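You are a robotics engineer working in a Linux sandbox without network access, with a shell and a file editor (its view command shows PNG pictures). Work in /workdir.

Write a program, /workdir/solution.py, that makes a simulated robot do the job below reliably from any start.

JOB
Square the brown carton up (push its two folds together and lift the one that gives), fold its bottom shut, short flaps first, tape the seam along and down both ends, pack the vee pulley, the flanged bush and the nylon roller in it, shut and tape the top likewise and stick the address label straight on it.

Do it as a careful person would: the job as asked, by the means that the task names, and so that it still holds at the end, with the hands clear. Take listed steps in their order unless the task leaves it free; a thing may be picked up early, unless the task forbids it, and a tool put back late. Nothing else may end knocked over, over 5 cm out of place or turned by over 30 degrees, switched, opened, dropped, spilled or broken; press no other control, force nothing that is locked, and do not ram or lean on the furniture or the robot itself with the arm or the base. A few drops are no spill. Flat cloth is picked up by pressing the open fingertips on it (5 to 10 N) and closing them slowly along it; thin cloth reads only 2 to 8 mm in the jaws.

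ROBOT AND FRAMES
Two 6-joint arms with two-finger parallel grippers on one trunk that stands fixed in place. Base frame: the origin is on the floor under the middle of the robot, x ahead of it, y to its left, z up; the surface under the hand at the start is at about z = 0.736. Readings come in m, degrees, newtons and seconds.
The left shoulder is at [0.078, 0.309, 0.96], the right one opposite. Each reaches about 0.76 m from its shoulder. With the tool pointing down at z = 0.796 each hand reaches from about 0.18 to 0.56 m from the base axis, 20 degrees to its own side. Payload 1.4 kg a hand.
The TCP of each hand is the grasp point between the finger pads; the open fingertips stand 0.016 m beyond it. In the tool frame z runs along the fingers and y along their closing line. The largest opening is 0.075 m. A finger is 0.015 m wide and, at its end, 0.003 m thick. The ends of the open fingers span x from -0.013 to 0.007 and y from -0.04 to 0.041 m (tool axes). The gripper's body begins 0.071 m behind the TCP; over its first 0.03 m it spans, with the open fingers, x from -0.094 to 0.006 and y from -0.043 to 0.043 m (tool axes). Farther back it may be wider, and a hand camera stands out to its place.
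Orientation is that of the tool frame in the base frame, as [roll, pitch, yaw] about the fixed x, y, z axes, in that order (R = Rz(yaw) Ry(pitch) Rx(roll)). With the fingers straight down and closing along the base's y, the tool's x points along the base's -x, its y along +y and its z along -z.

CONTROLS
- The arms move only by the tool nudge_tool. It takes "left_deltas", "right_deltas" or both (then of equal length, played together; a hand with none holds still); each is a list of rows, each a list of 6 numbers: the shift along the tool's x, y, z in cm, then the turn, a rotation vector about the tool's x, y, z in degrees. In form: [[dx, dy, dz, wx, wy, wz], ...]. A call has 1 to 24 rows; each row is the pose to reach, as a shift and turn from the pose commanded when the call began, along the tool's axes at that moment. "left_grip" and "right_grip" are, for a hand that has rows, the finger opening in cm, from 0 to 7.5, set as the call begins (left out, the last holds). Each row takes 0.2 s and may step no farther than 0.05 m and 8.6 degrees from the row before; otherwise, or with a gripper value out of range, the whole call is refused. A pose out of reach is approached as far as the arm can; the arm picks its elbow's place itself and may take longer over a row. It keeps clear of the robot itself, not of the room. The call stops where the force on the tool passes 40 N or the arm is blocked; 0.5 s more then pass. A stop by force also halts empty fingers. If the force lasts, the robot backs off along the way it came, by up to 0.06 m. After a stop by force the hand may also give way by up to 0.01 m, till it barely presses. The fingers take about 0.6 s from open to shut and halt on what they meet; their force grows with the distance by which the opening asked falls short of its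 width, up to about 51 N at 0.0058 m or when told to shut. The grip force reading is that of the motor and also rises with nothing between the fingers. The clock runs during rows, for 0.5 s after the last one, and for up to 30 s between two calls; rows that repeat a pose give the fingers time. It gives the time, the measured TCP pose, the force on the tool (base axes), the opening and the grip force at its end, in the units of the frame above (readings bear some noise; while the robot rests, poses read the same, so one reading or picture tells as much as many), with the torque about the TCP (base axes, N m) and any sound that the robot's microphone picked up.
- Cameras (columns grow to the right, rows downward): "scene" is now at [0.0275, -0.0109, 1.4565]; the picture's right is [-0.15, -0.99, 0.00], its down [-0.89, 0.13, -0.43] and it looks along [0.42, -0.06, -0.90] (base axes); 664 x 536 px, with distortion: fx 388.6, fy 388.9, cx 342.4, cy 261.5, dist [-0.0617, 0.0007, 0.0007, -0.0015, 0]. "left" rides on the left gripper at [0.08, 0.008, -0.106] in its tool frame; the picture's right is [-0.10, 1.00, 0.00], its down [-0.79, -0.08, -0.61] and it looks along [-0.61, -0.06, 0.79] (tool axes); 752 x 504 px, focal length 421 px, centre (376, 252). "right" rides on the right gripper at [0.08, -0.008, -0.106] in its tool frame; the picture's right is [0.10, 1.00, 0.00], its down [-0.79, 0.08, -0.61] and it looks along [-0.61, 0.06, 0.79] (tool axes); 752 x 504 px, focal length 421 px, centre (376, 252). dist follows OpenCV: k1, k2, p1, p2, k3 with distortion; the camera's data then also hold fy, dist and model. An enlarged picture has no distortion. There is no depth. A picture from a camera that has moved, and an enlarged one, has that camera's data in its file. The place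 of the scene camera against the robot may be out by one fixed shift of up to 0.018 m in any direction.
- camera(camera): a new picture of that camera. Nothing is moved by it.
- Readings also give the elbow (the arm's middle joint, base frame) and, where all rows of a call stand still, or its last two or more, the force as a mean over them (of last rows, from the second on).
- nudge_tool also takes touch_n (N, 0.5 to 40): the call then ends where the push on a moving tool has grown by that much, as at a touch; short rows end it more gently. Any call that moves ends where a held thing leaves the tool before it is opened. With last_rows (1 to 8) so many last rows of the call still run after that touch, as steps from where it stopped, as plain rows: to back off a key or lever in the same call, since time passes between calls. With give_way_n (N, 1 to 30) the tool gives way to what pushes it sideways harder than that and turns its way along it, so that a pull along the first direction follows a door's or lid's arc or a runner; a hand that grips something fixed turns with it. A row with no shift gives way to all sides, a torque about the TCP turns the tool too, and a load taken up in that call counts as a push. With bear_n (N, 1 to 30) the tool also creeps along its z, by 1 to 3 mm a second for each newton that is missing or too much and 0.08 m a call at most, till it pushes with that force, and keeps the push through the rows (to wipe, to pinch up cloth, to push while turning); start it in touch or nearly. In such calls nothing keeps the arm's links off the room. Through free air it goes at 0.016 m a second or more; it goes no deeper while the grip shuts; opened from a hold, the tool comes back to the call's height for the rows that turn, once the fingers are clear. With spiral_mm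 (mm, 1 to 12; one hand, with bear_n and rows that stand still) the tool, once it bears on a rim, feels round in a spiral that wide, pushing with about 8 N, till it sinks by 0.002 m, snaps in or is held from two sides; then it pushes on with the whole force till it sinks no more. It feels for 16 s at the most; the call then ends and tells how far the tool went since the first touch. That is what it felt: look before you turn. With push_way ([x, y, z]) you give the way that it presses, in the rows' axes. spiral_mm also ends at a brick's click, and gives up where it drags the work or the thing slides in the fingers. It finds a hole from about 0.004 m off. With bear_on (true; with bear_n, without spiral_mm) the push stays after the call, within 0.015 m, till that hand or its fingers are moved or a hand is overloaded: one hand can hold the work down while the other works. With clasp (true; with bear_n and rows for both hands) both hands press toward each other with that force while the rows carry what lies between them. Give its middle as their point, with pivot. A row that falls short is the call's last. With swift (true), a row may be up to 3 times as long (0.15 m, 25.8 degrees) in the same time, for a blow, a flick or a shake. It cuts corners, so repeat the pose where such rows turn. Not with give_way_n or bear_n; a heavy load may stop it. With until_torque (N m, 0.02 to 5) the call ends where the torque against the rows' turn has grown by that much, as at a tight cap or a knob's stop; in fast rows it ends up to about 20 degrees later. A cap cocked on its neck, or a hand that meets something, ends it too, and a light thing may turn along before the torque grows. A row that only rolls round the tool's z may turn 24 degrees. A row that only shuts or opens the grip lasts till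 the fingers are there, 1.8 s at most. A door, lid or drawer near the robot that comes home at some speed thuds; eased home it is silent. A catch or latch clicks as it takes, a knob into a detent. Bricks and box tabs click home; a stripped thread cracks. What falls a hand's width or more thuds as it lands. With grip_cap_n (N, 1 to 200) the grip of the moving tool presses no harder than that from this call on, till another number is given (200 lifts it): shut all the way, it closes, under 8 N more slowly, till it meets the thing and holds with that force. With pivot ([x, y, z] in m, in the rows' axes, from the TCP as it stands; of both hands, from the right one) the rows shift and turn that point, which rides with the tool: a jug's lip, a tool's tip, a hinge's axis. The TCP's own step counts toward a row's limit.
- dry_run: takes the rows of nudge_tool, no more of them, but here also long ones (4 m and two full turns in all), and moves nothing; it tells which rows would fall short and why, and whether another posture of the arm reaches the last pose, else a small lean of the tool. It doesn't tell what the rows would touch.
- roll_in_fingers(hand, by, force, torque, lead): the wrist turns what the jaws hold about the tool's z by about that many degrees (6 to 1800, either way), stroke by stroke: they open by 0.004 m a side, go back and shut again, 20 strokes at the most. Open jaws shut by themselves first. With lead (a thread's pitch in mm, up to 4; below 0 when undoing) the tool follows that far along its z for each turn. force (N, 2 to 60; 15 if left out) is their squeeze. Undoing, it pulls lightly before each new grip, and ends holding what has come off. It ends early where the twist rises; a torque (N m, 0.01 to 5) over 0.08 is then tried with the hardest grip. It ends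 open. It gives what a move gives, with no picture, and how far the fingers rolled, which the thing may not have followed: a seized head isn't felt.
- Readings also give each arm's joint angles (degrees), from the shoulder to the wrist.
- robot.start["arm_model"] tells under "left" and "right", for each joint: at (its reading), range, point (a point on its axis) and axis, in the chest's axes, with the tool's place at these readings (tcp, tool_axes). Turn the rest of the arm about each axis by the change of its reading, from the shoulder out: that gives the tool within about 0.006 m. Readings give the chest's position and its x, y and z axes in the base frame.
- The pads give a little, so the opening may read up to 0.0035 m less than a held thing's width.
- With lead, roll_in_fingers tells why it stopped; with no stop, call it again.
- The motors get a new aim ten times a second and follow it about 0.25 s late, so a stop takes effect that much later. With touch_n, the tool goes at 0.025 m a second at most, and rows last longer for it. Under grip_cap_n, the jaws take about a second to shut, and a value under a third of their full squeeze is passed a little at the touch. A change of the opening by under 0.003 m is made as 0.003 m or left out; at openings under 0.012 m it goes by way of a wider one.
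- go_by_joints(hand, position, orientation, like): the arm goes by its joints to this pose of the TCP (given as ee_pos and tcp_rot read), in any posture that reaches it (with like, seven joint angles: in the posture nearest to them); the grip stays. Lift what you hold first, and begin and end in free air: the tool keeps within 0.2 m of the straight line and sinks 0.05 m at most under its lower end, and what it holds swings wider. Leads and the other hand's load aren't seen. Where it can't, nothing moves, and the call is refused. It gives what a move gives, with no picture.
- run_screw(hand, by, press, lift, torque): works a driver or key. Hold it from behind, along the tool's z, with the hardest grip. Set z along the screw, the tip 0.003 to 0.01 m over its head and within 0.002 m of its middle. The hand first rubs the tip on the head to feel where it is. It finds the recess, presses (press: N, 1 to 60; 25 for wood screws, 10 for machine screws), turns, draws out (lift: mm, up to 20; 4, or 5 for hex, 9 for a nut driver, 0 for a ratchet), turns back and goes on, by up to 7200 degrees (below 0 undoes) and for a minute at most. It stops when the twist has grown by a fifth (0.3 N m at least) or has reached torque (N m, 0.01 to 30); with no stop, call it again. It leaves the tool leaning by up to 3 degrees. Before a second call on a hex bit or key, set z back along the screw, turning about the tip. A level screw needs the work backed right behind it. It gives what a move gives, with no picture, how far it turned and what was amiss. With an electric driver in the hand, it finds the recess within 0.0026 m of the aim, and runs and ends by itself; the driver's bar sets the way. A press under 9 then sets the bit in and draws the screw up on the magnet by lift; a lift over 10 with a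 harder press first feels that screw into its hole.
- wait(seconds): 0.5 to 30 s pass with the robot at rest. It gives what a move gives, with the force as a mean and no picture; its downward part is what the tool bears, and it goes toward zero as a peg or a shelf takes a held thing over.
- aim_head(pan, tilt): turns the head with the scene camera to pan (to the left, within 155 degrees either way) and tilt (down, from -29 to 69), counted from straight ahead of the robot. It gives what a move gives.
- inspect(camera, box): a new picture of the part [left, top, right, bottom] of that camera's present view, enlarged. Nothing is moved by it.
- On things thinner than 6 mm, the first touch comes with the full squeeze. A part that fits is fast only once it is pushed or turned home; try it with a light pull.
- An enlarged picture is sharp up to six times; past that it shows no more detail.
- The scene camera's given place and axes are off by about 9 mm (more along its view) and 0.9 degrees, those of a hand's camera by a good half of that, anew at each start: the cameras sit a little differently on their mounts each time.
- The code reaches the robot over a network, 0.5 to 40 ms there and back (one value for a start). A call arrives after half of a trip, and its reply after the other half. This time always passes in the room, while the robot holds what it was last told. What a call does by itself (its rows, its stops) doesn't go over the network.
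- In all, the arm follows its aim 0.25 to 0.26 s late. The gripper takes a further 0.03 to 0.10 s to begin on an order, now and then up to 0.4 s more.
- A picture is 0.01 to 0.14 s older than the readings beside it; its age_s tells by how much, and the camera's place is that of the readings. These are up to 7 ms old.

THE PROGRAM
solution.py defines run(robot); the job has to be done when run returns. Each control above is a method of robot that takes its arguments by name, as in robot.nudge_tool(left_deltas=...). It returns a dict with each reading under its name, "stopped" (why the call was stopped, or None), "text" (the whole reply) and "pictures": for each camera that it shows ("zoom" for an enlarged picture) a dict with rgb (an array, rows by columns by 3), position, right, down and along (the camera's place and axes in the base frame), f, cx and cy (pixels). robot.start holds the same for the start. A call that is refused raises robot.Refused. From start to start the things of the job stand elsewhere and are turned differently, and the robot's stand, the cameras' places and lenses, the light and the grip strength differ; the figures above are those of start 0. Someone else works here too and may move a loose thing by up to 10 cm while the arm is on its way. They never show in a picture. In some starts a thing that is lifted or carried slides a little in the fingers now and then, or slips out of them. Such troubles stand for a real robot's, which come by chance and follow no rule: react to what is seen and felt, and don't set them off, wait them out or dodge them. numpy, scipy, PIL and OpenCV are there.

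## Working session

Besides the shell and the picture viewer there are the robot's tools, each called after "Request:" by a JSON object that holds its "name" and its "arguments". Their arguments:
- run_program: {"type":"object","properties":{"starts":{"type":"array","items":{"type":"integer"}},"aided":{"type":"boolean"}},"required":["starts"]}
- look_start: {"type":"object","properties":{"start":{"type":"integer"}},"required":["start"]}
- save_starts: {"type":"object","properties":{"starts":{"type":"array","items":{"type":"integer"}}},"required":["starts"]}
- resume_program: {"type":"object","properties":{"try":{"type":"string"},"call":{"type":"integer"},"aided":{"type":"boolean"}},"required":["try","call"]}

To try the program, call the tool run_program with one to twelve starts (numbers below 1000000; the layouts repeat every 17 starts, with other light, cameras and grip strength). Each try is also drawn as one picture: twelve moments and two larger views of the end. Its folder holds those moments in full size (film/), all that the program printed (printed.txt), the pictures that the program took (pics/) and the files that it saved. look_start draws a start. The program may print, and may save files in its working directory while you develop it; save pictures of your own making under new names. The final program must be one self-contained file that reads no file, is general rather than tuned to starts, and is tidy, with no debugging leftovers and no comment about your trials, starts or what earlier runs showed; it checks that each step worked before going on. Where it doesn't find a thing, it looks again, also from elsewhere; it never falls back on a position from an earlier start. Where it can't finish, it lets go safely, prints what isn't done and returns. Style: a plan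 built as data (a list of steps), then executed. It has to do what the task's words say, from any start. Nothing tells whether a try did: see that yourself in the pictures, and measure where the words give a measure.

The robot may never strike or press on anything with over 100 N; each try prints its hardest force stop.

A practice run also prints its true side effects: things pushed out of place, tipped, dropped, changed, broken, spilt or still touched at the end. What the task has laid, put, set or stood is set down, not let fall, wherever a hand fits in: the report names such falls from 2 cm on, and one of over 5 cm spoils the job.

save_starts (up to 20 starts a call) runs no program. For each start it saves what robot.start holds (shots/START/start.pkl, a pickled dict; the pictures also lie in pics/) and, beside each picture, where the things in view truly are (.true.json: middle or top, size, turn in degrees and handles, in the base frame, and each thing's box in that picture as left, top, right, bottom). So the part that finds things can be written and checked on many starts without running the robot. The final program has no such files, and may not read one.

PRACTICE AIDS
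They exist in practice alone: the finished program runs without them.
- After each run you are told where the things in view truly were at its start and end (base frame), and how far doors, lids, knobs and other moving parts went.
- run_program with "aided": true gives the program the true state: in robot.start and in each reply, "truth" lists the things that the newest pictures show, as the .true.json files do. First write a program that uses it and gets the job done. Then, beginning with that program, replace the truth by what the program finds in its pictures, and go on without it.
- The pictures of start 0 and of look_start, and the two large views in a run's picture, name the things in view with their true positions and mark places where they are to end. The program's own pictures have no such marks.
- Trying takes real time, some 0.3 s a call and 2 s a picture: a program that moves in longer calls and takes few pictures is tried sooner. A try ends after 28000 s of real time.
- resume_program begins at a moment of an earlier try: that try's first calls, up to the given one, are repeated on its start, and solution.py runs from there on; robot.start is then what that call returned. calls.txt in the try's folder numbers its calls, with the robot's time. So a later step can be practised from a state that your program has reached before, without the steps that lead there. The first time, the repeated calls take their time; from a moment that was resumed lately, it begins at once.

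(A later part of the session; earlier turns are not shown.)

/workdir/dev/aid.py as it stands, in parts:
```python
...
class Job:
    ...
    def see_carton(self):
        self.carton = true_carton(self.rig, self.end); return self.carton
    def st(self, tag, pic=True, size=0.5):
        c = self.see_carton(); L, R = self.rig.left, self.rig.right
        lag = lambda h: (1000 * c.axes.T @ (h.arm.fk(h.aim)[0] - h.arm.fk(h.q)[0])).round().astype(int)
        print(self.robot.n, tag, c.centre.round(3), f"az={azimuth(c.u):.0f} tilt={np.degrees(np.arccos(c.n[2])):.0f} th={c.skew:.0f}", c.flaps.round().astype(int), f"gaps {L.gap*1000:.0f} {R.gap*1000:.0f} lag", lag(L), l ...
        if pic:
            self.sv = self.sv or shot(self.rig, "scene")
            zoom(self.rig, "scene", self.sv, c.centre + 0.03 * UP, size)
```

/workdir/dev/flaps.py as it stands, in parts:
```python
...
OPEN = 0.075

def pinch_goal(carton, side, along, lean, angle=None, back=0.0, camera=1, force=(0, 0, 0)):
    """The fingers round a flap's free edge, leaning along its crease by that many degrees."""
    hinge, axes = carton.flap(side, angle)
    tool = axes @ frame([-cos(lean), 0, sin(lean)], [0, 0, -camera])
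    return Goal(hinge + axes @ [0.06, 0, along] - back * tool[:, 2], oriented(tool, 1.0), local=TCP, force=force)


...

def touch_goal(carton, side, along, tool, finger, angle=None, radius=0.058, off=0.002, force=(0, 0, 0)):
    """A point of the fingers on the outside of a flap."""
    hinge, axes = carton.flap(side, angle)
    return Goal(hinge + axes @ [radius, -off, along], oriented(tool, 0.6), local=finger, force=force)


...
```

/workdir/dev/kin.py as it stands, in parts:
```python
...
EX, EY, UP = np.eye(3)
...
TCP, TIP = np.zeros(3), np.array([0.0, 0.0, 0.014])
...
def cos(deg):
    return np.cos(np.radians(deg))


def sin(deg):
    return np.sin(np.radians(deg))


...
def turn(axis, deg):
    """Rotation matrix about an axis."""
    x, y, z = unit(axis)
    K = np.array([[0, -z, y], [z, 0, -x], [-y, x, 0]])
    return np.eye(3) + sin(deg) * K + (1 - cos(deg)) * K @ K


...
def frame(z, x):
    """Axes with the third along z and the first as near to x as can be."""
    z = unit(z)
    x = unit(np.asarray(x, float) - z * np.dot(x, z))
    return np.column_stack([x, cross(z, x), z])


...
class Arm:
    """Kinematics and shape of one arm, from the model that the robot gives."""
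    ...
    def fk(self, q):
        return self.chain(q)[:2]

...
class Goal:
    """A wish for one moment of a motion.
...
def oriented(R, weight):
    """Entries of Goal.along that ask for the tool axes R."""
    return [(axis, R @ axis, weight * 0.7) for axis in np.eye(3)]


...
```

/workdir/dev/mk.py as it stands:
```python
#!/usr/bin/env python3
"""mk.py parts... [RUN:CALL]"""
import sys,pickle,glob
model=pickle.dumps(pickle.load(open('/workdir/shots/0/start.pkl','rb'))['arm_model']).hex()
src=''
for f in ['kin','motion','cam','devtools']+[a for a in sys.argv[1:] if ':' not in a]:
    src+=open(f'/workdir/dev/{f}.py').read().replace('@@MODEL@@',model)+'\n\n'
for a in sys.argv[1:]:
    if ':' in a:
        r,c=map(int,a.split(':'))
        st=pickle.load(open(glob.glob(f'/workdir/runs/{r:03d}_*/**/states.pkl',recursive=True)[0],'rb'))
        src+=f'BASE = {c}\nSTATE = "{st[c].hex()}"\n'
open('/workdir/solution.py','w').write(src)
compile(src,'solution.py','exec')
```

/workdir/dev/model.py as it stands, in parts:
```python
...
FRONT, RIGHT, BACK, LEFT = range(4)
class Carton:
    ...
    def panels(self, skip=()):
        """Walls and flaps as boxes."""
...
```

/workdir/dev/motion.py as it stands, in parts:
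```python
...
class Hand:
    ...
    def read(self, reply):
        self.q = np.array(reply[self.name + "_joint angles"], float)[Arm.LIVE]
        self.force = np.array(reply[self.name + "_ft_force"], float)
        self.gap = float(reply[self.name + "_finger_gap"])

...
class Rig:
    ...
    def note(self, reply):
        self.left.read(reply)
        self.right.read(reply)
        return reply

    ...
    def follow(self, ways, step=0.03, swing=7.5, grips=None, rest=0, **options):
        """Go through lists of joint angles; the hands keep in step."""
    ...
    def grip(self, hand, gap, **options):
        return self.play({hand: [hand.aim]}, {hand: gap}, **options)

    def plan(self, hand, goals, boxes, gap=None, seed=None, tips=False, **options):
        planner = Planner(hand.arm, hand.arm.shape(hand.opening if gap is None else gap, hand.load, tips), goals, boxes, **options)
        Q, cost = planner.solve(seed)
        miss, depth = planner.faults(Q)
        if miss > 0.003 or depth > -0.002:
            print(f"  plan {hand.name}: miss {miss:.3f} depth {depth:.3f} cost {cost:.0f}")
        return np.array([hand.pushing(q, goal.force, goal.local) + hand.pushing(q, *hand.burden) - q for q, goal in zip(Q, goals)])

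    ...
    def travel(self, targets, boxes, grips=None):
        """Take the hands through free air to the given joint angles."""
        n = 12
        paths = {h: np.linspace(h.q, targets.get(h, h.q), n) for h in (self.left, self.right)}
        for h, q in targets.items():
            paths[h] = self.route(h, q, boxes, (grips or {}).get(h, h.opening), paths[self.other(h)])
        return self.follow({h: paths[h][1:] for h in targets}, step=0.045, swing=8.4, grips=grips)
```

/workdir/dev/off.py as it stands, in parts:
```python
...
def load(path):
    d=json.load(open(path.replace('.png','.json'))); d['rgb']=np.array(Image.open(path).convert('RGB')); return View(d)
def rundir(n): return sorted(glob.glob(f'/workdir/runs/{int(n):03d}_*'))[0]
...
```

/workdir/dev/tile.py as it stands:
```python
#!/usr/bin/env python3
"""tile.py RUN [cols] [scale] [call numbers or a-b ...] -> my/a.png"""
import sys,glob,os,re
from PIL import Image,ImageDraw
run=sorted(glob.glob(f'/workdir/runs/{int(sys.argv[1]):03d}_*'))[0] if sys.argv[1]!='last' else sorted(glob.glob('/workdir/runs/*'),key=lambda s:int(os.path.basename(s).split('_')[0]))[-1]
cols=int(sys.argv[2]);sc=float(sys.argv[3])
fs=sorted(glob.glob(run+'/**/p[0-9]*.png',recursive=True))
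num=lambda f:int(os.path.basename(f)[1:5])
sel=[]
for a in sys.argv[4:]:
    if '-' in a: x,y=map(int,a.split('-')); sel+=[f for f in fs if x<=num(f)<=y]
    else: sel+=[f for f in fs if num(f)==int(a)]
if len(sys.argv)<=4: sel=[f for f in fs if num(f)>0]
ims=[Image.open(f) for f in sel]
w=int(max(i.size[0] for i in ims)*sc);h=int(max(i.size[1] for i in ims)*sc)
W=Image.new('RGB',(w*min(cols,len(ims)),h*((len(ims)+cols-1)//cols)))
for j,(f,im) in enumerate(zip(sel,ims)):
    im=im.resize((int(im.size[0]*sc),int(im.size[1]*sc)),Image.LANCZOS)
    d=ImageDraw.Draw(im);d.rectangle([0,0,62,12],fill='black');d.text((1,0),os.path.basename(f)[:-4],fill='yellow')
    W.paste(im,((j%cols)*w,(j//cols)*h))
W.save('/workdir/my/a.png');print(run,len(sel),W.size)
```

Request:
{"name": "resume_program", "arguments": {"try": "029_start6", "call": 69, "aided": true}}

```text
start 6: the program ran to its end; ended at 238 s after 31 calls; force stops 0; side effects: pk carton left bottom is still touched; pk carton back bottom is still touched; pk carton front bottom is still touched; picture: runs/030_start6/film.png
truly, at the start (base frame, m): brown carton middle [0.444, -0.187, 0.744], turned -96.0 degrees; vee pulley middle [0.332, 0.139, 0.756], turned -128.0 degrees; brown carton inside top [0.403, -0.182, 0.82], turned -96.0 degrees; flanged bush middle [0.434, 0.184, 0.757], turned 146.0 degrees; nylon roller middle [0.451, 0.069, 0.758], turned -34.0 degrees; address label middle [0.555, 0.074, 0.817], turned -75.0 degrees; top nut middle [0.378, 0.557, 0.749], turned 94.0 degrees; brown carton left bottom flap middle [0.366, -0.148, 0.75], turned to 0.0 degrees (shut 90.0, open 0.0); brown carton front bottom flap middle [0.359, -0.178, 0.744], turned to 0.0 degrees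 (shut 90.0, open 0.0); die spring middle [0.485, 0.524, 0.767], turned -86.0 degrees; brown carton left wall middle [0.448, -0.157, 0.75], turned to 2.0 degrees (shut 90.0, open 0.0); brown carton back bottom flap middle [0.343, -0.327, 0.753], turned to 0.0 degrees (shut 90.0, open 0.0); brown carton back wall middle [0.429, -0.336, 0.753], turned to 178.0 degrees (shut 90.0, open 0.0); strip guide middle [0.343, 0.71, 0.747], turned -80.0 degrees; backing plate middle [0.468, 0.643, 0.752], turned -89.0 degrees; brown carton left top flap middle [0.53, -0.165, 0.75], turned to 0.0 degrees (shut 90.0, open 0.0)
truly, at the end (base frame, m): brown carton middle [0.43, -0.088, 0.866], turned 25.0 degrees; vee pulley middle [0.332, 0.139, 0.756], turned -128.0 degrees; address label middle [0.555, 0.075, 0.817], turned -75.0 degrees; brown carton left bottom flap middle [0.331, -0.051, 0.886], turned to 128.5 degrees (shut 90.0, open 0.0); brown carton left wall middle [0.304, -0.062, 0.866], turned to 87.4 degrees (shut 90.0, open 0.0); brown carton front bottom flap middle [0.426, -0.079, 0.951], turned to 14.1 degrees (shut 90.0, open 0.0); brown carton back wall middle [0.371, 0.054, 0.866], turned to 92.6 degrees (shut 90.0, open 0.0); brown carton back bottom flap middle [0.375, 0.044, 0.951], turned to 16.8 degrees (shut 90.0, open 0.0); brown carton right bottom flap middle [0.463, 0.014, 0.901], turned to 104.9 degrees (shut 90.0, open 0.0); brown carton left top flap middle [0.304, -0.063, 0.783], turned to -0.7 degrees (shut 90.0, open 0.0); brown carton front top flap middle [0.431, -0.088, 0.78], turned to -0.5 degrees (shut 90.0, open 0.0); brown carton right wall middle [0.497, 0.029, 0.866], turned to 87.4 degrees (shut 90.0, open 0.0); brown carton back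 top flap middle [0.371, 0.053, 0.78], turned to 1.2 degrees (shut 90.0, open 0.0); label feeder middle [0.587, 0.083, 0.779], turned -75.0 degrees; leaflet middle [0.832, -0.122, 0.875], turned -76.0 degrees; red tape gun middle [0.6, -0.523, 0.771], turned 4.0 degrees
truly, parts that move: brown carton left bottom flap turns from 90 (shut) to 0 (open) degrees: 0 at the start, 0 to 172 on the way, 128.5 at the end; brown carton front bottom flap turns from 90 (shut) to 0 (open) degrees: 0 at the start, 0 to 38.5 on the way, 14.1 at the end; brown carton left wall turns from 90 (shut) to 0 (open) degrees: 2 at the start, 2 to 89.9 on the way, 87.4 at the end; brown carton back bottom flap turns from 90 (shut) to 0 (open) degrees: 0 at the start, -4.9 to 43.1 on the way, 16.8 at the end; brown carton back wall turns from 90 (shut) to 0 (open) degrees: 178 at the start, 90.1 to 178 on the way, 92.6 at the end; brown carton left top flap turns from 90 (shut) to 0 (open) degrees: 0 at the start, -0.7 to 0 on the way, -0.7 at the end; brown carton right bottom flap turns from 90 (shut) to 0 (open) degrees: 172 at the start, 104.9 to 172 on the way, 104.9 at the end; brown carton right wall turns from 90 (shut) to 0 (open) degrees: 89.6 at the start, 87.3 to 89.9 on the way, 87.4 at the end
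   0   1   4  -1] gaps 3 0 lag [ -2 -39   1] [-1 38 -5]
78 F=7.6301834071696275 a=46 r=0.037 [ 0.455 -0.101  0.866] az=-39 tilt=0 th=87 [ 30 105  -2 105  -1   1   4  -1] gaps 3 0 lag [ -3 -44   1] [ 1 43 -6]
79 F=8.84574411611342 a=51 r=0.031 [ 0.456 -0.101  0.866] az=-38 tilt=0 th=87 [ 31 105  -2 105  -1   1   5  -1] gaps 3 0 lag [ -4 -47   1] [ 0 46 -7]
80 F=9.929720009002974 a=58 r=0.026 [ 0.456 -0.1    0.866] az=-38 tilt=0 th=87 [ 32 105  -2 105  -2   1   5  -1] gaps 3 0 lag [ -3 -46   1] [  0  47 -12]
81 F=10.80971737070917 a=63 r=0.022 [ 0.457 -0.099  0.866] az=-38 tilt=0 th=87 [ 34 105  -2 105  -2   1   6  -1] gaps 3 0 lag [ -2 -42   0] [ -2  43 -20]
82 F=11.92018258808055 a=80 r=0.014 [ 0.458 -0.097  0.866] az=-38 tilt=0 th=87 [ 36 105  -2 105  -4   1   6  -1] gaps 3 0 lag [ -2 -41   2] [ -2  41 -23]
83 front [ 0.458 -0.097  0.866] az=-38 tilt=0 th=87 [ 37 105  -2 105  -4   1   6  -1] gaps 3 0 lag [  2 -18   2] [ -4  27 -25]
86 rolled [ 0.461 -0.094  0.866] az=-36 tilt=0 th=87 [ 37 105  43 105  -6   1   6  -1] gaps 3 0 lag [ -4 -10 -21] [ -5  22 -25]
88 opened [ 0.451 -0.102  0.866] az=-23 tilt=0 th=87 [ 38 105  18 105  -3   1   1  -1] gaps 74 0 lag [ -6 -28 -36] [-10  27 -25]
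89 F=4.0 a=34 r=0.096 [ 0.422 -0.086  0.866] az=4 tilt=0 th=87 [ 30 105  18 105   1   1   1  -1] gaps 74 0 lag [-28 -17 -44] [  7  23 -21]
90 F=3.773086329283342 a=37 r=0.083 [ 0.422 -0.086  0.866] az=4 tilt=0 th=87 [ 30 105  18 105   1   1   1  -1] gaps 74 0 lag [-25  -1 -45] [  4  19 -22]
91 F=5.087664069212135 a=41 r=0.078 [ 0.422 -0.086  0.866] az=4 tilt=0 th=87 [ 30 105  18 105   1   1   1  -1] gaps 74 0 lag [-31  -5 -48] [  6  22 -21]
92 F=6.422866734966714 a=43 r=0.078 [ 0.422 -0.085  0.866] az=4 tilt=0 th=87 [ 30 105  19 105   0   1   2  -1] gaps 74 0 lag [-37  -8 -54] [  9  24 -20]
93 F=7.933637233472571 a=45 r=0.078 [ 0.421 -0.083  0.866] az=4 tilt=0 th=87 [ 29 105  20 105  -1   1   3  -1] gaps 74 0 lag [-43  -8 -61] [ 11  27 -19]
94 F=9.43182359070716 a=80 r=0.115 [ 0.409 -0.067  0.866] az=23 tilt=0 th=87 [ 17 105  20 105  -1   1   1  -1] gaps 75 0 lag [-18  17 -41] [  1   6 -15]
95 F=6.765892253651587 a=132 r=0.054 [ 0.41  -0.017  0.866] az=25 tilt=0 th=88 [ 14 105  17 126  -1   1   2  -1] gaps 75 0 lag [-1 13 -8] [-5 -3 -5]
96 back [ 0.401 -0.019  0.866] az=26 tilt=0 th=87 [ 14 105  17 128   0   1   1  -1] gaps 75 0 lag [ -9  11 -14] [-4 -2 -4]
99 held [ 0.401 -0.019  0.866] az=26 tilt=0 th=87 [ 14 105  17 128   0   1   1  -1] gaps 75 0 lag [ -8  11 -13] [1 0 4]
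```

```bash
cd /workdir && python3 dev/tile.py last 5 0.5
```

```text
/workdir/runs/030_start6 5 (1660, 268)
```

View /workdir/my/a.png

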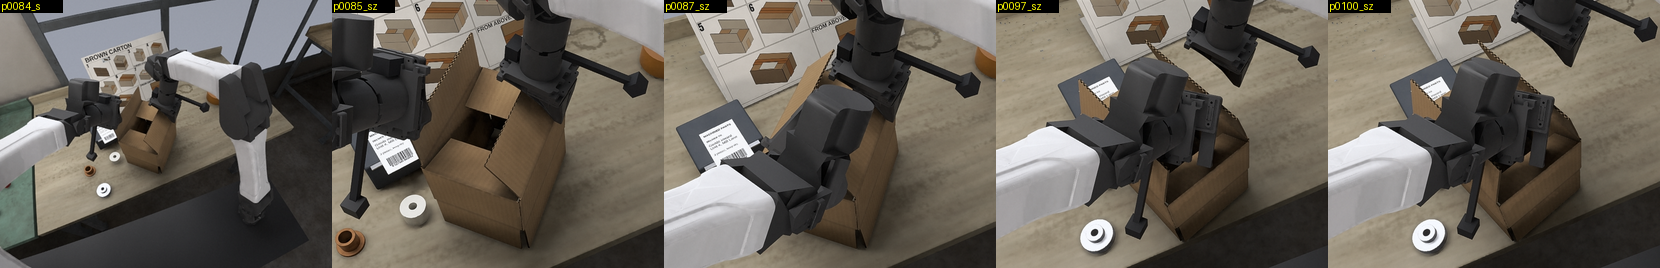

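```bash
cd /workdir && head -6 runs/030_start6/printed.txt | cut -c1-190; cat > /tmp/a.py <<'E'
exec(open('/workdir/dev/off.py').read())
log=pickle.load(open(glob.glob(rundir(30)+'/**/log.pkl',recursive=True)[0],'rb'))
A=turn(UP,-40)
for n,name,kw,r in log:
    if name=='nudge_tool' and 72<=n<=86:
        q=np.array(r['right_joint angles'])[Arm.LIVE]; p,R=AR.fk(q)
        T={t['name']:t for t in r['truth']}; f=T.get('brown carton front bottom flap')
        print(n,(A.T@(p+R@TIP-f['pivot'])).round(3),f['now'],(A.T@r['right_ft_force']).round(1),(A.T@r['left_ft_force']).round(1),(A.T@R[:,2]).round(2),q)
E
python3 /tmp/a.py
```

```text
73 F=4.0 a=18 r=0.064 [ 0.439 -0.113  0.87 ] az=-41 tilt=3 th=87 [ 14 105  -2 105   1   1   1  -1] gaps 3 0 lag [  0 -27   0] [-2 22  0]
74 F=3.5865586773197218 a=26 r=0.055 [ 0.443 -0.109  0.871] az=-41 tilt=3 th=87 [ 20 105  -1 105   1   1   3  -1] gaps 3 0 lag [  0 -27   0] [ 0 24  0]
75 F=4.319603450433055 a=31 r=0.052 [ 0.448 -0.107  0.868] az=-40 tilt=2 th=87 [ 23 105  -2 105   1   1   6  -1] gaps 3 0 lag [  0 -31   1] [-1 29 -3]
76 F=5.378034047539051 a=38 r=0.047 [ 0.452 -0.105  0.866] az=-40 tilt=0 th=87 [ 27 105  -3 105   1   1   5  -1] gaps 3 0 lag [ -1 -36   1] [-1 34 -3]
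77 F=6.303906676636837 a=41 r=0.041 [ 0.453 -0.103  0.866] az=-39 tilt=0 th=87 [ 28 105  -2 105   0   1   4  -1] gaps 3 0 lag [ -2 -39   1] [-1 38 -5]
78 F=7.6301834071696275 a=46 r=0.037 [ 0.455 -0.101  0.866] az=-39 tilt=0 th=87 [ 30 105  -2 105  -1   1   4  -1] gaps 3 0 lag [ -3 -44   1] [ 1 43 -6]
72 [ 0.053 -0.026  0.056] 0.3 [2.1 2.  0.6] [-2.3 -0.6  0. ] [ 0.02  0.32 -0.95] [ 11.1  11.1  91.   62.3  79.1 -33.1]
73 [0.053 0.01  0.055] 14.3 [ 0.1 -6.6  0.9] [-5.9  3.4  0.2] [ 0.04  0.37 -0.93] [ 14.5  15.7  84.5  60.7  79.5 -30.2]
74 [0.049 0.013 0.042] 20.5 [-0.4 -6.6  0.5] [-0.8  3.3  0.7] [ 0.03  0.34 -0.94] [ 15.9  18.9  82.7  61.   80.7 -28.6]
75 [0.048 0.015 0.041] 23.4 [-1.1 -8.1  2.6] [-3.   3.5 -0.3] [ 0.04  0.32 -0.95] [ 16.5  20.6  81.4  60.9  81.6 -27.9]
76 [0.046 0.016 0.038] 26.6 [-1.2 -9.6  1.8] [1.5 5.  0.1] [ 0.03  0.31 -0.95] [ 17.   22.3  80.5  61.1  82.  -27.7]
77 [0.045 0.015 0.032] 28.1 [-1.4 -9.2  3.7] [-1.3  4.9  0.9] [ 0.02  0.29 -0.96] [ 17.1  23.6  80.   61.4  82.1 -27.6]
78 [0.042 0.013 0.027] 29.5 [ -1.4 -12.4   4. ] [-1.6  6.1  0. ] [ 0.02  0.27 -0.96] [ 17.5  24.5  79.8  61.6  82.5 -27.1]
79 [0.041 0.011 0.02 ] 30.9 [ -3.7 -11.3   4.9] [-1.2  6.4  0.1] [ 0.02  0.26 -0.97] [ 17.6  25.5  79.7  61.7  83.  -26.8]
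80 [0.041 0.009 0.015] 32.3 [ -2.  -13.3   5.3] [-2.1  6.9  0.4] [ 0.01  0.24 -0.97] [ 17.7  26.5  79.4  62.2  83.2 -26.5]
81 [0.04  0.006 0.011] 33.8 [ 1.  -8.5  8.4] [-0.5  5.4 -0.2] [ 0.01  0.22 -0.98] [ 17.9  26.9  79.7  62.2  83.8 -26.1]
82 [0.038 0.001 0.003] 36.1 [ 0.5 -8.3 11.6] [-1.5  5.7  0.2] [-0.    0.2  -0.98] [ 17.9  27.8  80.1  62.4  83.8 -26. ]
83 [0.038 0.    0.001] 37.4 [ 1.4 -3.7 10.8] [-1.4  2.1 -0.3] [-0.    0.2  -0.98] [ 17.9  27.8  80.6  62.1  83.9 -26. ]
86 [0.037 0.002 0.   ] 36.7 [ 1.2 -3.7  9.2] [0.7 2.4 3.8] [ 0.01  0.21 -0.98] [ 18.2  27.8  80.7  60.6  84.1 -26. ]
```

```bash
cd /workdir
python3 - <<'E'
s=open('/workdir/dev/flaps.py').read()
s=s[:s.index("def touch_goal")]
s+='''def crease_long(job, side):
    """Take a long flap by its near end and roll it almost shut."""
    rig, left, carton = job.rig, job.rig.left, job.see_carton()
    sign = 1 if side == BACK else -1

    def at(angle, press=0.0, back=0.0):
        return pinch_goal(carton, side, -0.085 * sign, 65 * sign, angle, back, sign, -press * UP)

    start = carton.flaps[side]
    way = rig.plan(left, [at(start, back=0.06), at(start), at(start, 4), at(25, 6), at(45, 7), at(65, 8), at(84, 8), at(65, 3), at(48), at(48, back=0.06)], job.room, gap=0.02)
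    print(way[[1, 6]].round())
    rig.travel({left: way[0]}, job.room + carton.panels(), grips={left: 0.05})
    rig.follow({left: way[1:2]}, step=0.015)
    rig.grip(left, 0, grip_cap_n=200); job.st("pinched", False)
    rig.follow({left: way[2:5]}, step=0.012, swing=5); job.st("45", False)
    rig.follow({left: way[5:7]}, step=0.012, swing=5); job.st("84")
    rig.note(job.robot.wait(seconds=10))
    rig.follow({left: way[7:9]}, step=0.012, swing=5); job.st("48", False)
    rig.grip(left, 0.03)
    rig.follow({left: way[9:]}, step=0.015); job.st("free", False)


def fold_longs(job):
    """Fold both long flaps shut and leave the left hand holding them down."""
    rig, left, right = job.rig, job.rig.left, job.rig.right
    crease_long(job, FRONT)
    crease_long(job, BACK)
    job.st("roof")
    carton = job.see_carton()
    tool = carton.axes @ frame([sin(35), 0, -cos(35)], -EX)

    def at(height, press=0.0):
        return Goal(carton.rim - 0.04 * carton.u + height * UP, oriented(tool, 0.6), force=-press * UP)

    way = rig.plan(left, [at(0.09), at(0.04), at(0.02, 8), at(0.004, 12)], job.room, gap=OPEN)
    rig.travel({left: way[0]}, job.room + carton.panels(), grips={left: OPEN})
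    rig.follow({left: way[1:2]}, step=0.015); job.st("touch", False)
    rig.follow({left: way[2:]}, step=0.01, grips={left: 0.05}); job.st("down")
    rig.note(job.robot.wait(seconds=10)); job.st("later", False)
'''
open('/workdir/dev/flaps.py','w').write(s)
E
python3 dev/mk.py model x6 aid flaps e24 29:69
```

```text
(no output)
```

Request:
{"name": "resume_program", "arguments": {"try": "029_start6", "call": 69, "aided": true}}

```text
start 6: the program ran to its end; ended at 270 s after 27 calls; force stops 0; side effects: pk carton front bottom is still touched; picture: runs/031_start6/film.png
truly, at the start (base frame, m): brown carton middle [0.444, -0.187, 0.744], turned -96.0 degrees; vee pulley middle [0.332, 0.139, 0.756], turned -128.0 degrees; brown carton inside top [0.403, -0.182, 0.82], turned -96.0 degrees; flanged bush middle [0.434, 0.184, 0.757], turned 146.0 degrees; nylon roller middle [0.451, 0.069, 0.758], turned -34.0 degrees; address label middle [0.555, 0.074, 0.817], turned -75.0 degrees; top nut middle [0.378, 0.557, 0.749], turned 94.0 degrees; brown carton left bottom flap middle [0.366, -0.148, 0.75], turned to 0.0 degrees (shut 90.0, open 0.0); brown carton front bottom flap middle [0.359, -0.178, 0.744], turned to 0.0 degrees (shut 90.0, open 0.0); die spring middle [0.485, 0.524, 0.767], turned -86.0 degrees; brown carton left wall middle [0.448, -0.157, 0.75], turned to 2.0 degrees (shut 90.0, open 0.0); brown carton back bottom flap middle [0.343, -0.327, 0.753], turned to 0.0 degrees (shut 90.0, open 0.0); brown carton back wall middle [0.429, -0.336, 0.753], turned to 178.0 degrees (shut 90.0, open 0.0); strip guide middle [0.343, 0.71, 0.747], turned -80.0 degrees; backing plate middle [0.468, 0.643, 0.752], turned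 -89.0 degrees; brown carton left top flap middle [0.53, -0.165, 0.75], turned to 0.0 degrees (shut 90.0, open 0.0)
truly, at the end (base frame, m): brown carton middle [0.405, -0.17, 0.866], turned -39.0 degrees; vee pulley middle [0.332, 0.139, 0.756], turned -128.0 degrees; brown carton inside top [0.453, -0.111, 0.908], turned -39.0 degrees; flanged bush middle [0.434, 0.184, 0.757], turned 146.0 degrees; nylon roller middle [0.452, 0.07, 0.758], turned -34.0 degrees; brown carton front bottom flap middle [0.424, -0.146, 0.936], turned to 55.4 degrees (shut 90.0, open 0.0); brown carton left bottom flap middle [0.398, -0.067, 0.901], turned to 104.7 degrees (shut 90.0, open 0.0); brown carton left wall middle [0.37, -0.043, 0.866], turned to 90.0 degrees (shut 90.0, open 0.0); brown carton back bottom flap middle [0.49, -0.064, 0.949], turned to 26.9 degrees (shut 90.0, open 0.0); brown carton right bottom flap middle [0.507, -0.154, 0.901], turned to 104.8 degrees (shut 90.0, open 0.0); brown carton back wall middle [0.501, -0.05, 0.866], turned to 90.0 degrees (shut 90.0, open 0.0); brown carton right wall middle [0.536, -0.177, 0.866], turned to 90.0 degrees (shut 90.0, open 0.0); brown carton left top flap middle [0.37, -0.043, 0.784], turned to -0.7 degrees (shut 90.0, open 0.0); brown carton front top flap middle [0.404, -0.171, 0.78], turned to -2.4 degrees (shut 90.0, open 0.0); brown carton back top flap middle [0.501, -0.051, 0.78], turned to 1.4 degrees (shut 90.0, open 0.0); leaflet middle [0.832, -0.122, 0.875], turned -76.0 degrees
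truly, parts that move: brown carton left bottom flap turns from 90 (shut) to 0 (open) degrees: 0 at the start, 0 to 172 on the way, 104.7 at the end; brown carton front bottom flap turns from 90 (shut) to 0 (open) degrees: 0 at the start, 0 to 81.9 on the way, 55.4 at the end; brown carton left wall turns from 90 (shut) to 0 (open) degrees: 2 at the start, 2 to 92.4 on the way, 90 at the end; brown carton back bottom flap turns from 90 (shut) to 0 (open) degrees: 0 at the start, -7.5 to 49.6 on the way, 26.9 at the end; brown carton back wall turns from 90 (shut) to 0 (open) degrees: 178 at the start, 87.6 to 178 on the way, 90 at the end; brown carton left top flap turns from 90 (shut) to 0 (open) degrees: 0 at the start, -0.7 to 0 on the way, -0.7 at the end; brown carton right bottom flap turns from 90 (shut) to 0 (open) degrees: 172 at the start, 104.8 to 172 on the way, 104.8 at the end; brown carton right wall turns from 90 (shut) to 0 (open) degrees: 89.6 at the start, 87.2 to 92.4 on the way, 90 at the end
[[ 61.   9. 119. -12. 105.   8.]
 [ 33.  40. 136. -70.  55.  81.]]
72 pinched [ 0.436 -0.117  0.866] az=-43 tilt=0 th=89 [  2 105  -4 105   1   1   0  -1] gaps 3 50 lag [3 0 1] [ 1 -1 -2]
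73 45 [ 0.438 -0.116  0.866] az=-45 tilt=0 th=92 [ 44 105  -4 105   0   1   0  -1] gaps 3 50 lag [-27   0 -51] [ 1 -1 -2]
74 84 [ 0.437 -0.117  0.867] az=-45 tilt=0 th=90 [ 82 105  -7 105   2   1   0  -1] gaps 3 50 lag [-16  -3 -48] [ 1 -1 -2]
78 48 [ 0.438 -0.118  0.866] az=-45 tilt=0 th=89 [ 50 105  -7 105   1   1   1  -1] gaps 3 50 lag [ 2 -1  7] [ 1 -1 -2]
80 free [ 0.438 -0.118  0.866] az=-45 tilt=0 th=89 [ 48 105  -7 105   1   1   1  -1] gaps 29 50 lag [-5  0  0] [ 1 -1 -2]
[[ 34.   8. 121. -13.  77.   2.]
 [ 64.  39. 131. -62. 133. -77.]]
83 pinched [ 0.429 -0.123  0.866] az=-45 tilt=0 th=87 [ 48 105  -8 105   1   1   1  -1] gaps 3 50 lag [4 0 2] [ 1 -1 -2]
84 45 [ 0.432 -0.127  0.866] az=-45 tilt=0 th=87 [ 48 105  42 105   0   1   2  -1] gaps 3 50 lag [-25   4 -54] [ 1 -1 -2]
85 84 [ 0.441 -0.14   0.89 ] az=-45 tilt=14 th=87 [ 49 105  50 105 -16   1   1  -1] gaps 6 50 lag [-34  -2 -95] [  0  -4 -12]
88 48 [ 0.448 -0.127  0.867] az=-40 tilt=1 th=92 [ 48 105  45 105 -16   1   1  -1] gaps 3 50 lag [-4 -1 -3] [  1  -2 -12]
90 free [ 0.441 -0.13   0.866] az=-35 tilt=0 th=90 [ 48 105  27 105 -16   1   1  -1] gaps 29 50 lag [-5  1  0] [  1  -2 -12]
90 roof [ 0.441 -0.13   0.866] az=-35 tilt=0 th=90 [ 48 105  27 105 -16   1   1  -1] gaps 29 50 lag [-5  1  0] [  1  -2 -12]
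93 touch [ 0.441 -0.129  0.866] az=-35 tilt=0 th=90 [ 48 105  27 105  -2   1   1  -1] gaps 75 50 lag [0 0 6] [  1  -2 -12]
94 down [ 0.452 -0.112  0.866] az=-39 tilt=0 th=90 [ 55 105  27 105  -2   1   1  -1] gaps 50 50 lag [-40  12 -69] [  1  -2 -12]
96 later [ 0.452 -0.112  0.866] az=-39 tilt=0 th=90 [ 55 105  27 105  -2   1   1  -1] gaps 51 50 lag [-39  12 -69] [  1  -2 -12]
```

```bash
cd /workdir && python3 dev/tile.py last 5 0.5
```

```text
/workdir/runs/031_start6 5 (1660, 268)
```

View /workdir/my/a.png

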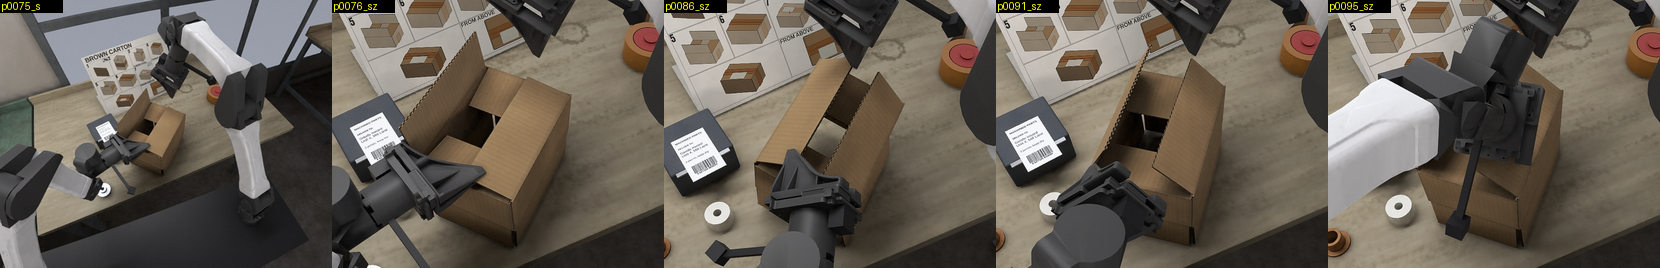

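```bash
cd /workdir
python3 - <<'E'
s=open('/workdir/dev/flaps.py').read()
s=s.replace("camera=1, force=(0, 0, 0)):","camera=1, force=(0, 0, 0), radius=0.06):").replace("axes @ [0.06, 0, along]","axes @ [radius, 0, along]")
s=s.replace("-0.085 * sign, 65 * sign, angle, back, sign, -press * UP)","-0.089 * sign, 82 * sign, angle, back, sign, -press * UP, 0.044)")
s=s.replace("at(84, 8)","at(80, 8)").replace("at(48), at(48, back","at(45), at(45, back")
s=s.replace("frame([sin(35), 0, -cos(35)], -EX)","frame([sin(22), 0, -cos(22)], -EX)")
s=s.replace("[at(0.09), at(0.04), at(0.02, 8), at(0.004, 12)]","[at(0.09), at(0.04), at(0.02, 10), at(0.008, 16), at(0.004, 19)]")
s=s.replace("""    rig.follow({left: way[2:]}, step=0.01, grips={left: 0.05}); job.st("down")""","""    rig.follow({left: way[2:3]}, step=0.012); job.st("down", False)
    rig.follow({left: way[3:4]}, step=0.01, grips={left: 0.05}); job.st("down", False)
    rig.follow({left: way[4:]}, step=0.01, grips={left: 0.035}); job.st("down")""")
open('/workdir/dev/flaps.py','w').write(s)
E
python3 dev/mk.py model x6 aid flaps e24 29:69
```

```text
(no output)
```

Request:
{"name": "resume_program", "arguments": {"try": "029_start6", "call": 69, "aided": true}}

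```text
start 6: the program ran to its end; ended at 271 s after 29 calls; force stops 0; side effects: pk carton back bottom is still touched; pk carton front bottom is still touched; picture: runs/032_start6/film.png
truly, at the start (base frame, m): brown carton middle [0.444, -0.187, 0.744], turned -96.0 degrees; vee pulley middle [0.332, 0.139, 0.756], turned -128.0 degrees; brown carton inside top [0.403, -0.182, 0.82], turned -96.0 degrees; flanged bush middle [0.434, 0.184, 0.757], turned 146.0 degrees; nylon roller middle [0.451, 0.069, 0.758], turned -34.0 degrees; address label middle [0.555, 0.074, 0.817], turned -75.0 degrees; top nut middle [0.378, 0.557, 0.749], turned 94.0 degrees; brown carton left bottom flap middle [0.366, -0.148, 0.75], turned to 0.0 degrees (shut 90.0, open 0.0); brown carton front bottom flap middle [0.359, -0.178, 0.744], turned to 0.0 degrees (shut 90.0, open 0.0); die spring middle [0.485, 0.524, 0.767], turned -86.0 degrees; brown carton left wall middle [0.448, -0.157, 0.75], turned to 2.0 degrees (shut 90.0, open 0.0); brown carton back bottom flap middle [0.343, -0.327, 0.753], turned to 0.0 degrees (shut 90.0, open 0.0); brown carton back wall middle [0.429, -0.336, 0.753], turned to 178.0 degrees (shut 90.0, open 0.0); strip guide middle [0.343, 0.71, 0.747], turned -80.0 degrees; backing plate middle [0.468, 0.643, 0.752], turned -89.0 degrees; brown carton left top flap middle [0.53, -0.165, 0.75], turned to 0.0 degrees (shut 90.0, open 0.0)
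truly, at the end (base frame, m): brown carton middle [0.379, -0.174, 0.866], turned -45.0 degrees; vee pulley middle [0.332, 0.139, 0.756], turned -128.0 degrees; brown carton inside top [0.433, -0.12, 0.908], turned -45.0 degrees; flanged bush middle [0.434, 0.184, 0.757], turned 146.0 degrees; nylon roller middle [0.452, 0.07, 0.758], turned -34.0 degrees; address label middle [0.555, 0.075, 0.817], turned -75.0 degrees; brown carton left bottom flap middle [0.384, -0.074, 0.9], turned to 104.8 degrees (shut 90.0, open 0.0); brown carton front bottom flap middle [0.406, -0.147, 0.914], turned to 90.6 degrees (shut 90.0, open 0.0); brown carton back bottom flap middle [0.465, -0.097, 0.914], turned to 90.7 degrees (shut 90.0, open 0.0); brown carton left wall middle [0.359, -0.047, 0.866], turned to 87.3 degrees (shut 90.0, open 0.0); brown carton right bottom flap middle [0.486, -0.17, 0.9], turned to 104.9 degrees (shut 90.0, open 0.0); brown carton back wall middle [0.491, -0.07, 0.866], turned to 92.7 degrees (shut 90.0, open 0.0); brown carton right wall middle [0.511, -0.197, 0.866], turned to 87.3 degrees (shut 90.0, open 0.0); brown carton left top flap middle [0.359, -0.047, 0.783], turned to -0.7 degrees (shut 90.0, open 0.0); brown carton front top flap middle [0.38, -0.173, 0.78], turned to 2.9 degrees (shut 90.0, open 0.0); brown carton back top flap middle [0.491, -0.07, 0.78], turned to -0.0 degrees (shut 90.0, open 0.0)
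truly, parts that move: brown carton left bottom flap turns from 90 (shut) to 0 (open) degrees: 0 at the start, 0 to 172 on the way, 104.8 at the end; brown carton front bottom flap turns from 90 (shut) to 0 (open) degrees: 0 at the start, 0 to 90.6 on the way, 90.6 at the end; brown carton left wall turns from 90 (shut) to 0 (open) degrees: 2 at the start, 2 to 91 on the way, 87.3 at the end; brown carton back bottom flap turns from 90 (shut) to 0 (open) degrees: 0 at the start, -5.2 to 90.7 on the way, 90.7 at the end; brown carton back wall turns from 90 (shut) to 0 (open) degrees: 178 at the start, 89 to 178 on the way, 92.7 at the end; brown carton left top flap turns from 90 (shut) to 0 (open) degrees: 0 at the start, -0.7 to 0 on the way, -0.7 at the end; brown carton right bottom flap turns from 90 (shut) to 0 (open) degrees: 172 at the start, 104.9 to 172 on the way, 104.9 at the end; brown carton right wall turns from 90 (shut) to 0 (open) degrees: 89.6 at the start, 87.3 to 91 on the way, 87.3 at the end
[[ 62.  13. 137. -51. 108.   3.]
 [ 43.  34. 145. -71.  81.  77.]]
72 pinched [ 0.435 -0.117  0.866] az=-44 tilt=0 th=89 [  2 105  -4 105   1   1   0  -1] gaps 3 50 lag [2 0 0] [ 1 -1 -2]
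73 45 [ 0.437 -0.119  0.866] az=-45 tilt=0 th=91 [ 44 105  -4 105   2   1   0  -1] gaps 3 50 lag [-26   0 -62] [ 1 -1 -2]
74 84 [ 0.437 -0.118  0.866] az=-45 tilt=0 th=91 [ 78 105  -4 105   2   1   0  -1] gaps 3 50 lag [-25  -3 -64] [ 1 -1 -2]
78 48 [ 0.436 -0.118  0.865] az=-45 tilt=1 th=90 [ 47 105  -4 105   1   1   1  -1] gaps 3 50 lag [ 1 -3  5] [ 1 -1 -3]
80 free [ 0.437 -0.118  0.866] az=-45 tilt=0 th=90 [ 45 105  -4 105   1   1   1  -1] gaps 29 50 lag [-2 -1  7] [ 1 -1 -2]
[[ 35.  12. 139. -52.  80.   2.]
 [ 56.  36. 143. -71. 109. -77.]]
83 pinched [ 0.424 -0.123  0.866] az=-45 tilt=0 th=88 [ 45 105  -5 105   1   1   1  -1] gaps 3 50 lag [4 1 3] [ 1 -1 -2]
84 45 [ 0.428 -0.125  0.866] az=-45 tilt=0 th=87 [ 45 105  42 105   0   1   2  -1] gaps 3 50 lag [-23   4 -61] [ 1 -1 -2]
85 84 [ 0.43  -0.124  0.866] az=-45 tilt=0 th=87 [ 45 105  77 105   0   1   3  -1] gaps 3 50 lag [-20   7 -61] [ 1 -1 -2]
88 48 [ 0.434 -0.124  0.867] az=-44 tilt=0 th=87 [ 45 105  45 105   0   1   2  -1] gaps 3 50 lag [-2  0  3] [ 1 -1 -2]
90 free [ 0.434 -0.125  0.866] az=-44 tilt=0 th=87 [ 45 105  44 105   0   1   2  -1] gaps 29 50 lag [-2  0  5] [ 1 -1 -2]
90 roof [ 0.434 -0.125  0.866] az=-44 tilt=0 th=87 [ 45 105  44 105   0   1   2  -1] gaps 29 50 lag [-2  0  5] [ 1 -1 -2]
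93 touch [ 0.434 -0.125  0.866] az=-44 tilt=0 th=87 [ 45 105  55 105   1   1   1  -1] gaps 75 50 lag [-2 -1 -3] [ 1 -1 -2]
94 down [ 0.435 -0.125  0.866] az=-44 tilt=0 th=87 [ 62 105  77 105   0   1   2  -1] gaps 75 50 lag [-25   2 -41] [ 1 -1 -2]
95 down [ 0.436 -0.121  0.866] az=-45 tilt=0 th=87 [ 89 105  91 105   1   1   2  -1] gaps 49 50 lag [-40   5 -62] [ 1 -1 -2]
96 down [ 0.434 -0.123  0.866] az=-45 tilt=0 th=87 [ 91 105  91 105   3   1   0  -1] gaps 36 50 lag [-48   3 -74] [ 1 -1 -2]
98 later [ 0.434 -0.123  0.866] az=-45 tilt=0 th=87 [ 91 105  91 105   3   1   0  -1] gaps 36 50 lag [-48   4 -75] [ 1 -1 -2]
```

```bash
cd /workdir && python3 dev/tile.py last 5 0.5
```

```text
/workdir/runs/032_start6 5 (1660, 268)
```

View /workdir/my/a.png

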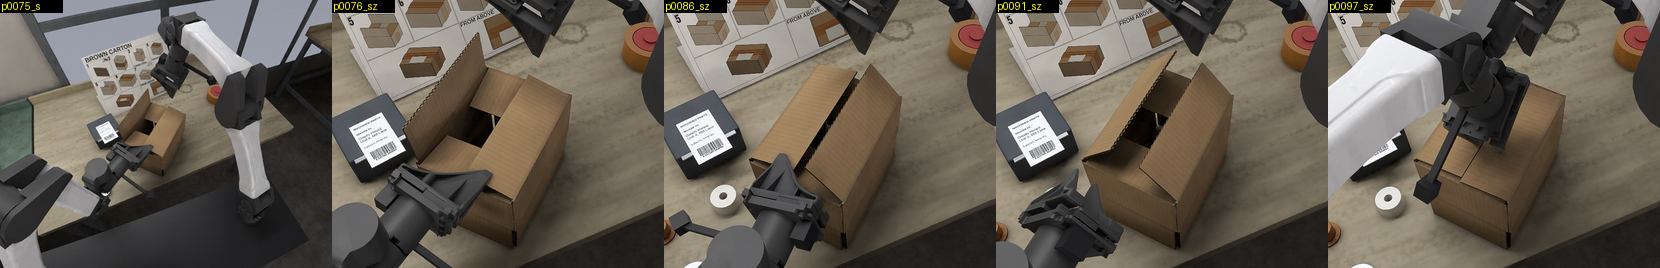

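```bash
cd /workdir
ls runs | tail -3; python3 dev/tile.py 8 4 0.55; ls runs/009_start0/ runs/008_start0; cat runs/009_start0/printed.txt | cut -c1-260 | head -30
```

```text
030_start6
031_start6
032_start6
/workdir/runs/008_start0 6 (1652, 588)
runs/008_start0:
calls.txt
film
film.png
log.pkl
p0003_s.json
p0003_s.png
p0004_r.json
p0004_r.png
p0009_r.json
p0009_r.png
p0011_r.json
p0011_r.png
p0015_r.json
p0015_r.png
p0016_sz.json
p0016_sz.png
pics
printed.txt
solution.py

runs/009_start0/:
calls.txt
film
film.png
log.pkl
p0017_s.json
p0017_s.png
p0018_l.json
p0018_l.png
p0019_sz.json
p0019_sz.png
p0020_lz.json
p0020_lz.png
p0024_sz.json
p0024_sz.png
p0025_lz.json
p0025_lz.png
p0027_sz.json
p0027_sz.png
p0028_lz.json
p0028_lz.png
p0030_sz.json
p0030_sz.png
p0031_lz.json
p0031_lz.png
pics
printed.txt
solution.py
out of reach left [ 0.47 -0.1   0.82] 0.07482406675815982 [  34.0083   50.8099   86.0782   15.3179   42.0019 -117.    ]
[16]  r p=[ 0.398 -0.311  0.997] err=[ -4.2   2.8 -25.1] rot=[ 4.1  7.2 -0.1] F=[ 1.7  0.5 -2.6] gap=0.0218
   gun {'centre': [0.399, -0.339, 0.954], 'yaw': -46.0, 'tilt': 94, 'foot_top_z': [0.788, 1.119], 'handles': [[0.375, -0.307, 1.04]]} [] [0.321, -0.315, 0.747]
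[21] down r p=[ 0.395 -0.31   0.951] err=[0.2 0.5 0.3] rot=[ 0.9  0.9 -0.2] F=[ 0.4 -0.1  2.2] gap=0.0218
   gun {'centre': [0.395, -0.337, 0.909], 'yaw': -48.0, 'tilt': 93, 'foot_top_z': [0.744, 1.074], 'handles': [[0.373, -0.306, 0.996]]} [] [0.321, -0.315, 0.745]
  [22] nudge_tool stopped=None {'left_mean force': [-1.77, 1.07, 0.74], 'right_mean force': [1.86, -0.89, -3.06]}
[22]  r p=[ 0.377 -0.269  0.953] err=[-1.8  0.7 -9. ] rot=[1.3 2.9 0.4] F=[ 0.6 -1.5 -2.4] gap=0.0218
   gun {'centre': [0.377, -0.297, 0.91], 'yaw': -48.0, 'tilt': 93, 'foot_top_z': [0.745, 1.075], 'handles': [[0.355, -0.266, 0.998]]} [] [0.321, -0.315, 0.747]
  right clipped by 0.006 at [ -6. -20. 174. -70.  54. -15.]
  [23] nudge_tool stopped=None {'left_mean force': [-1.84, 1.26, 0.68], 'right_mean force': [0.35, -0.67, -3.9]}
[23]  r p=[ 0.364 -0.222  0.973] err=[ -7.5   1.3 -34.2] rot=[1.  8.3 0.6] F=[ 0.2 -1.4 -4.1] gap=0.0218
   gun {'centre': [0.365, -0.25, 0.929], 'yaw': -44.0, 'tilt': 94, 'foot_top_z': [0.764, 1.094], 'handles': [[0.342, -0.221, 1.016]]} [] [0.321, -0.315, 0.747]
  right clipped by 0.024 at [-29.  20. 161. -87.  32.  21.]
  [26] nudge_tool stopped=None {'left_mean force': [-1.73, 1.26, 0.7], 'right_mean force': [-0.38, 1.14, 1.85]}
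[26]  r p=[ 0.418 -0.354  0.88 ] err=[-4.1  4.1 -7.3] rot=[ 2.7  3.5 -0.1] F=[0.1 1.1 1.3] gap=0.0218
   gun {'centre': [0.391, -0.333, 0.836], 'yaw': 119.0, 'tilt': 89, 'foot_top_z': [0.679, 0.993], 'handles': [[0.415, -0.374, 0.918]]} [] [0.321, -0.315, 0.747]
  right clipped by 0.004 at [-39.  46. 137. -87.  21.  62.]
  [29] nudge_tool stopped=None {'left_mean force': [-1.83, 1.29, 0.55], 'right_mean force': [-0.45, 0.14, -1.93]}
[29]  r p=[ 0.436 -0.384  0.853] err=[ -1.9   2.1 -10.9] rot=[ 0.2  2.3 -0.4] F=[ 0.4 -0.1 -1.6] gap=0.0218
   gun {'centre': [0.399, -0.341, 0.827], 'yaw': 119.0, 'tilt': 88, 'foot_top_z': [0.715, 0.94], 'handles': [[0.439, -0.412, 0.876]]} [] [0.321, -0.315, 0.747]
```

View /workdir/my/a.png

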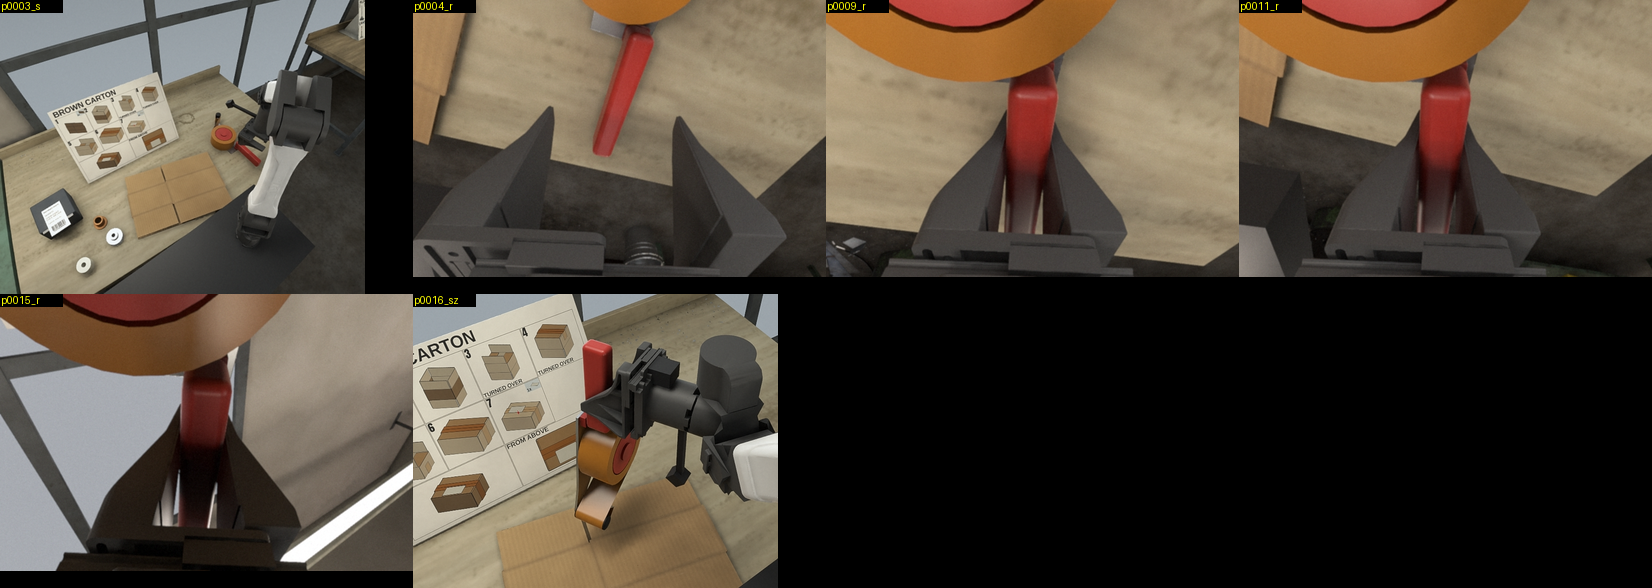

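```bash
cd /workdir && python3 dev/tile.py 9 4 0.55 19-31
```

```text
/workdir/runs/009_start0 8 (1652, 588)
```

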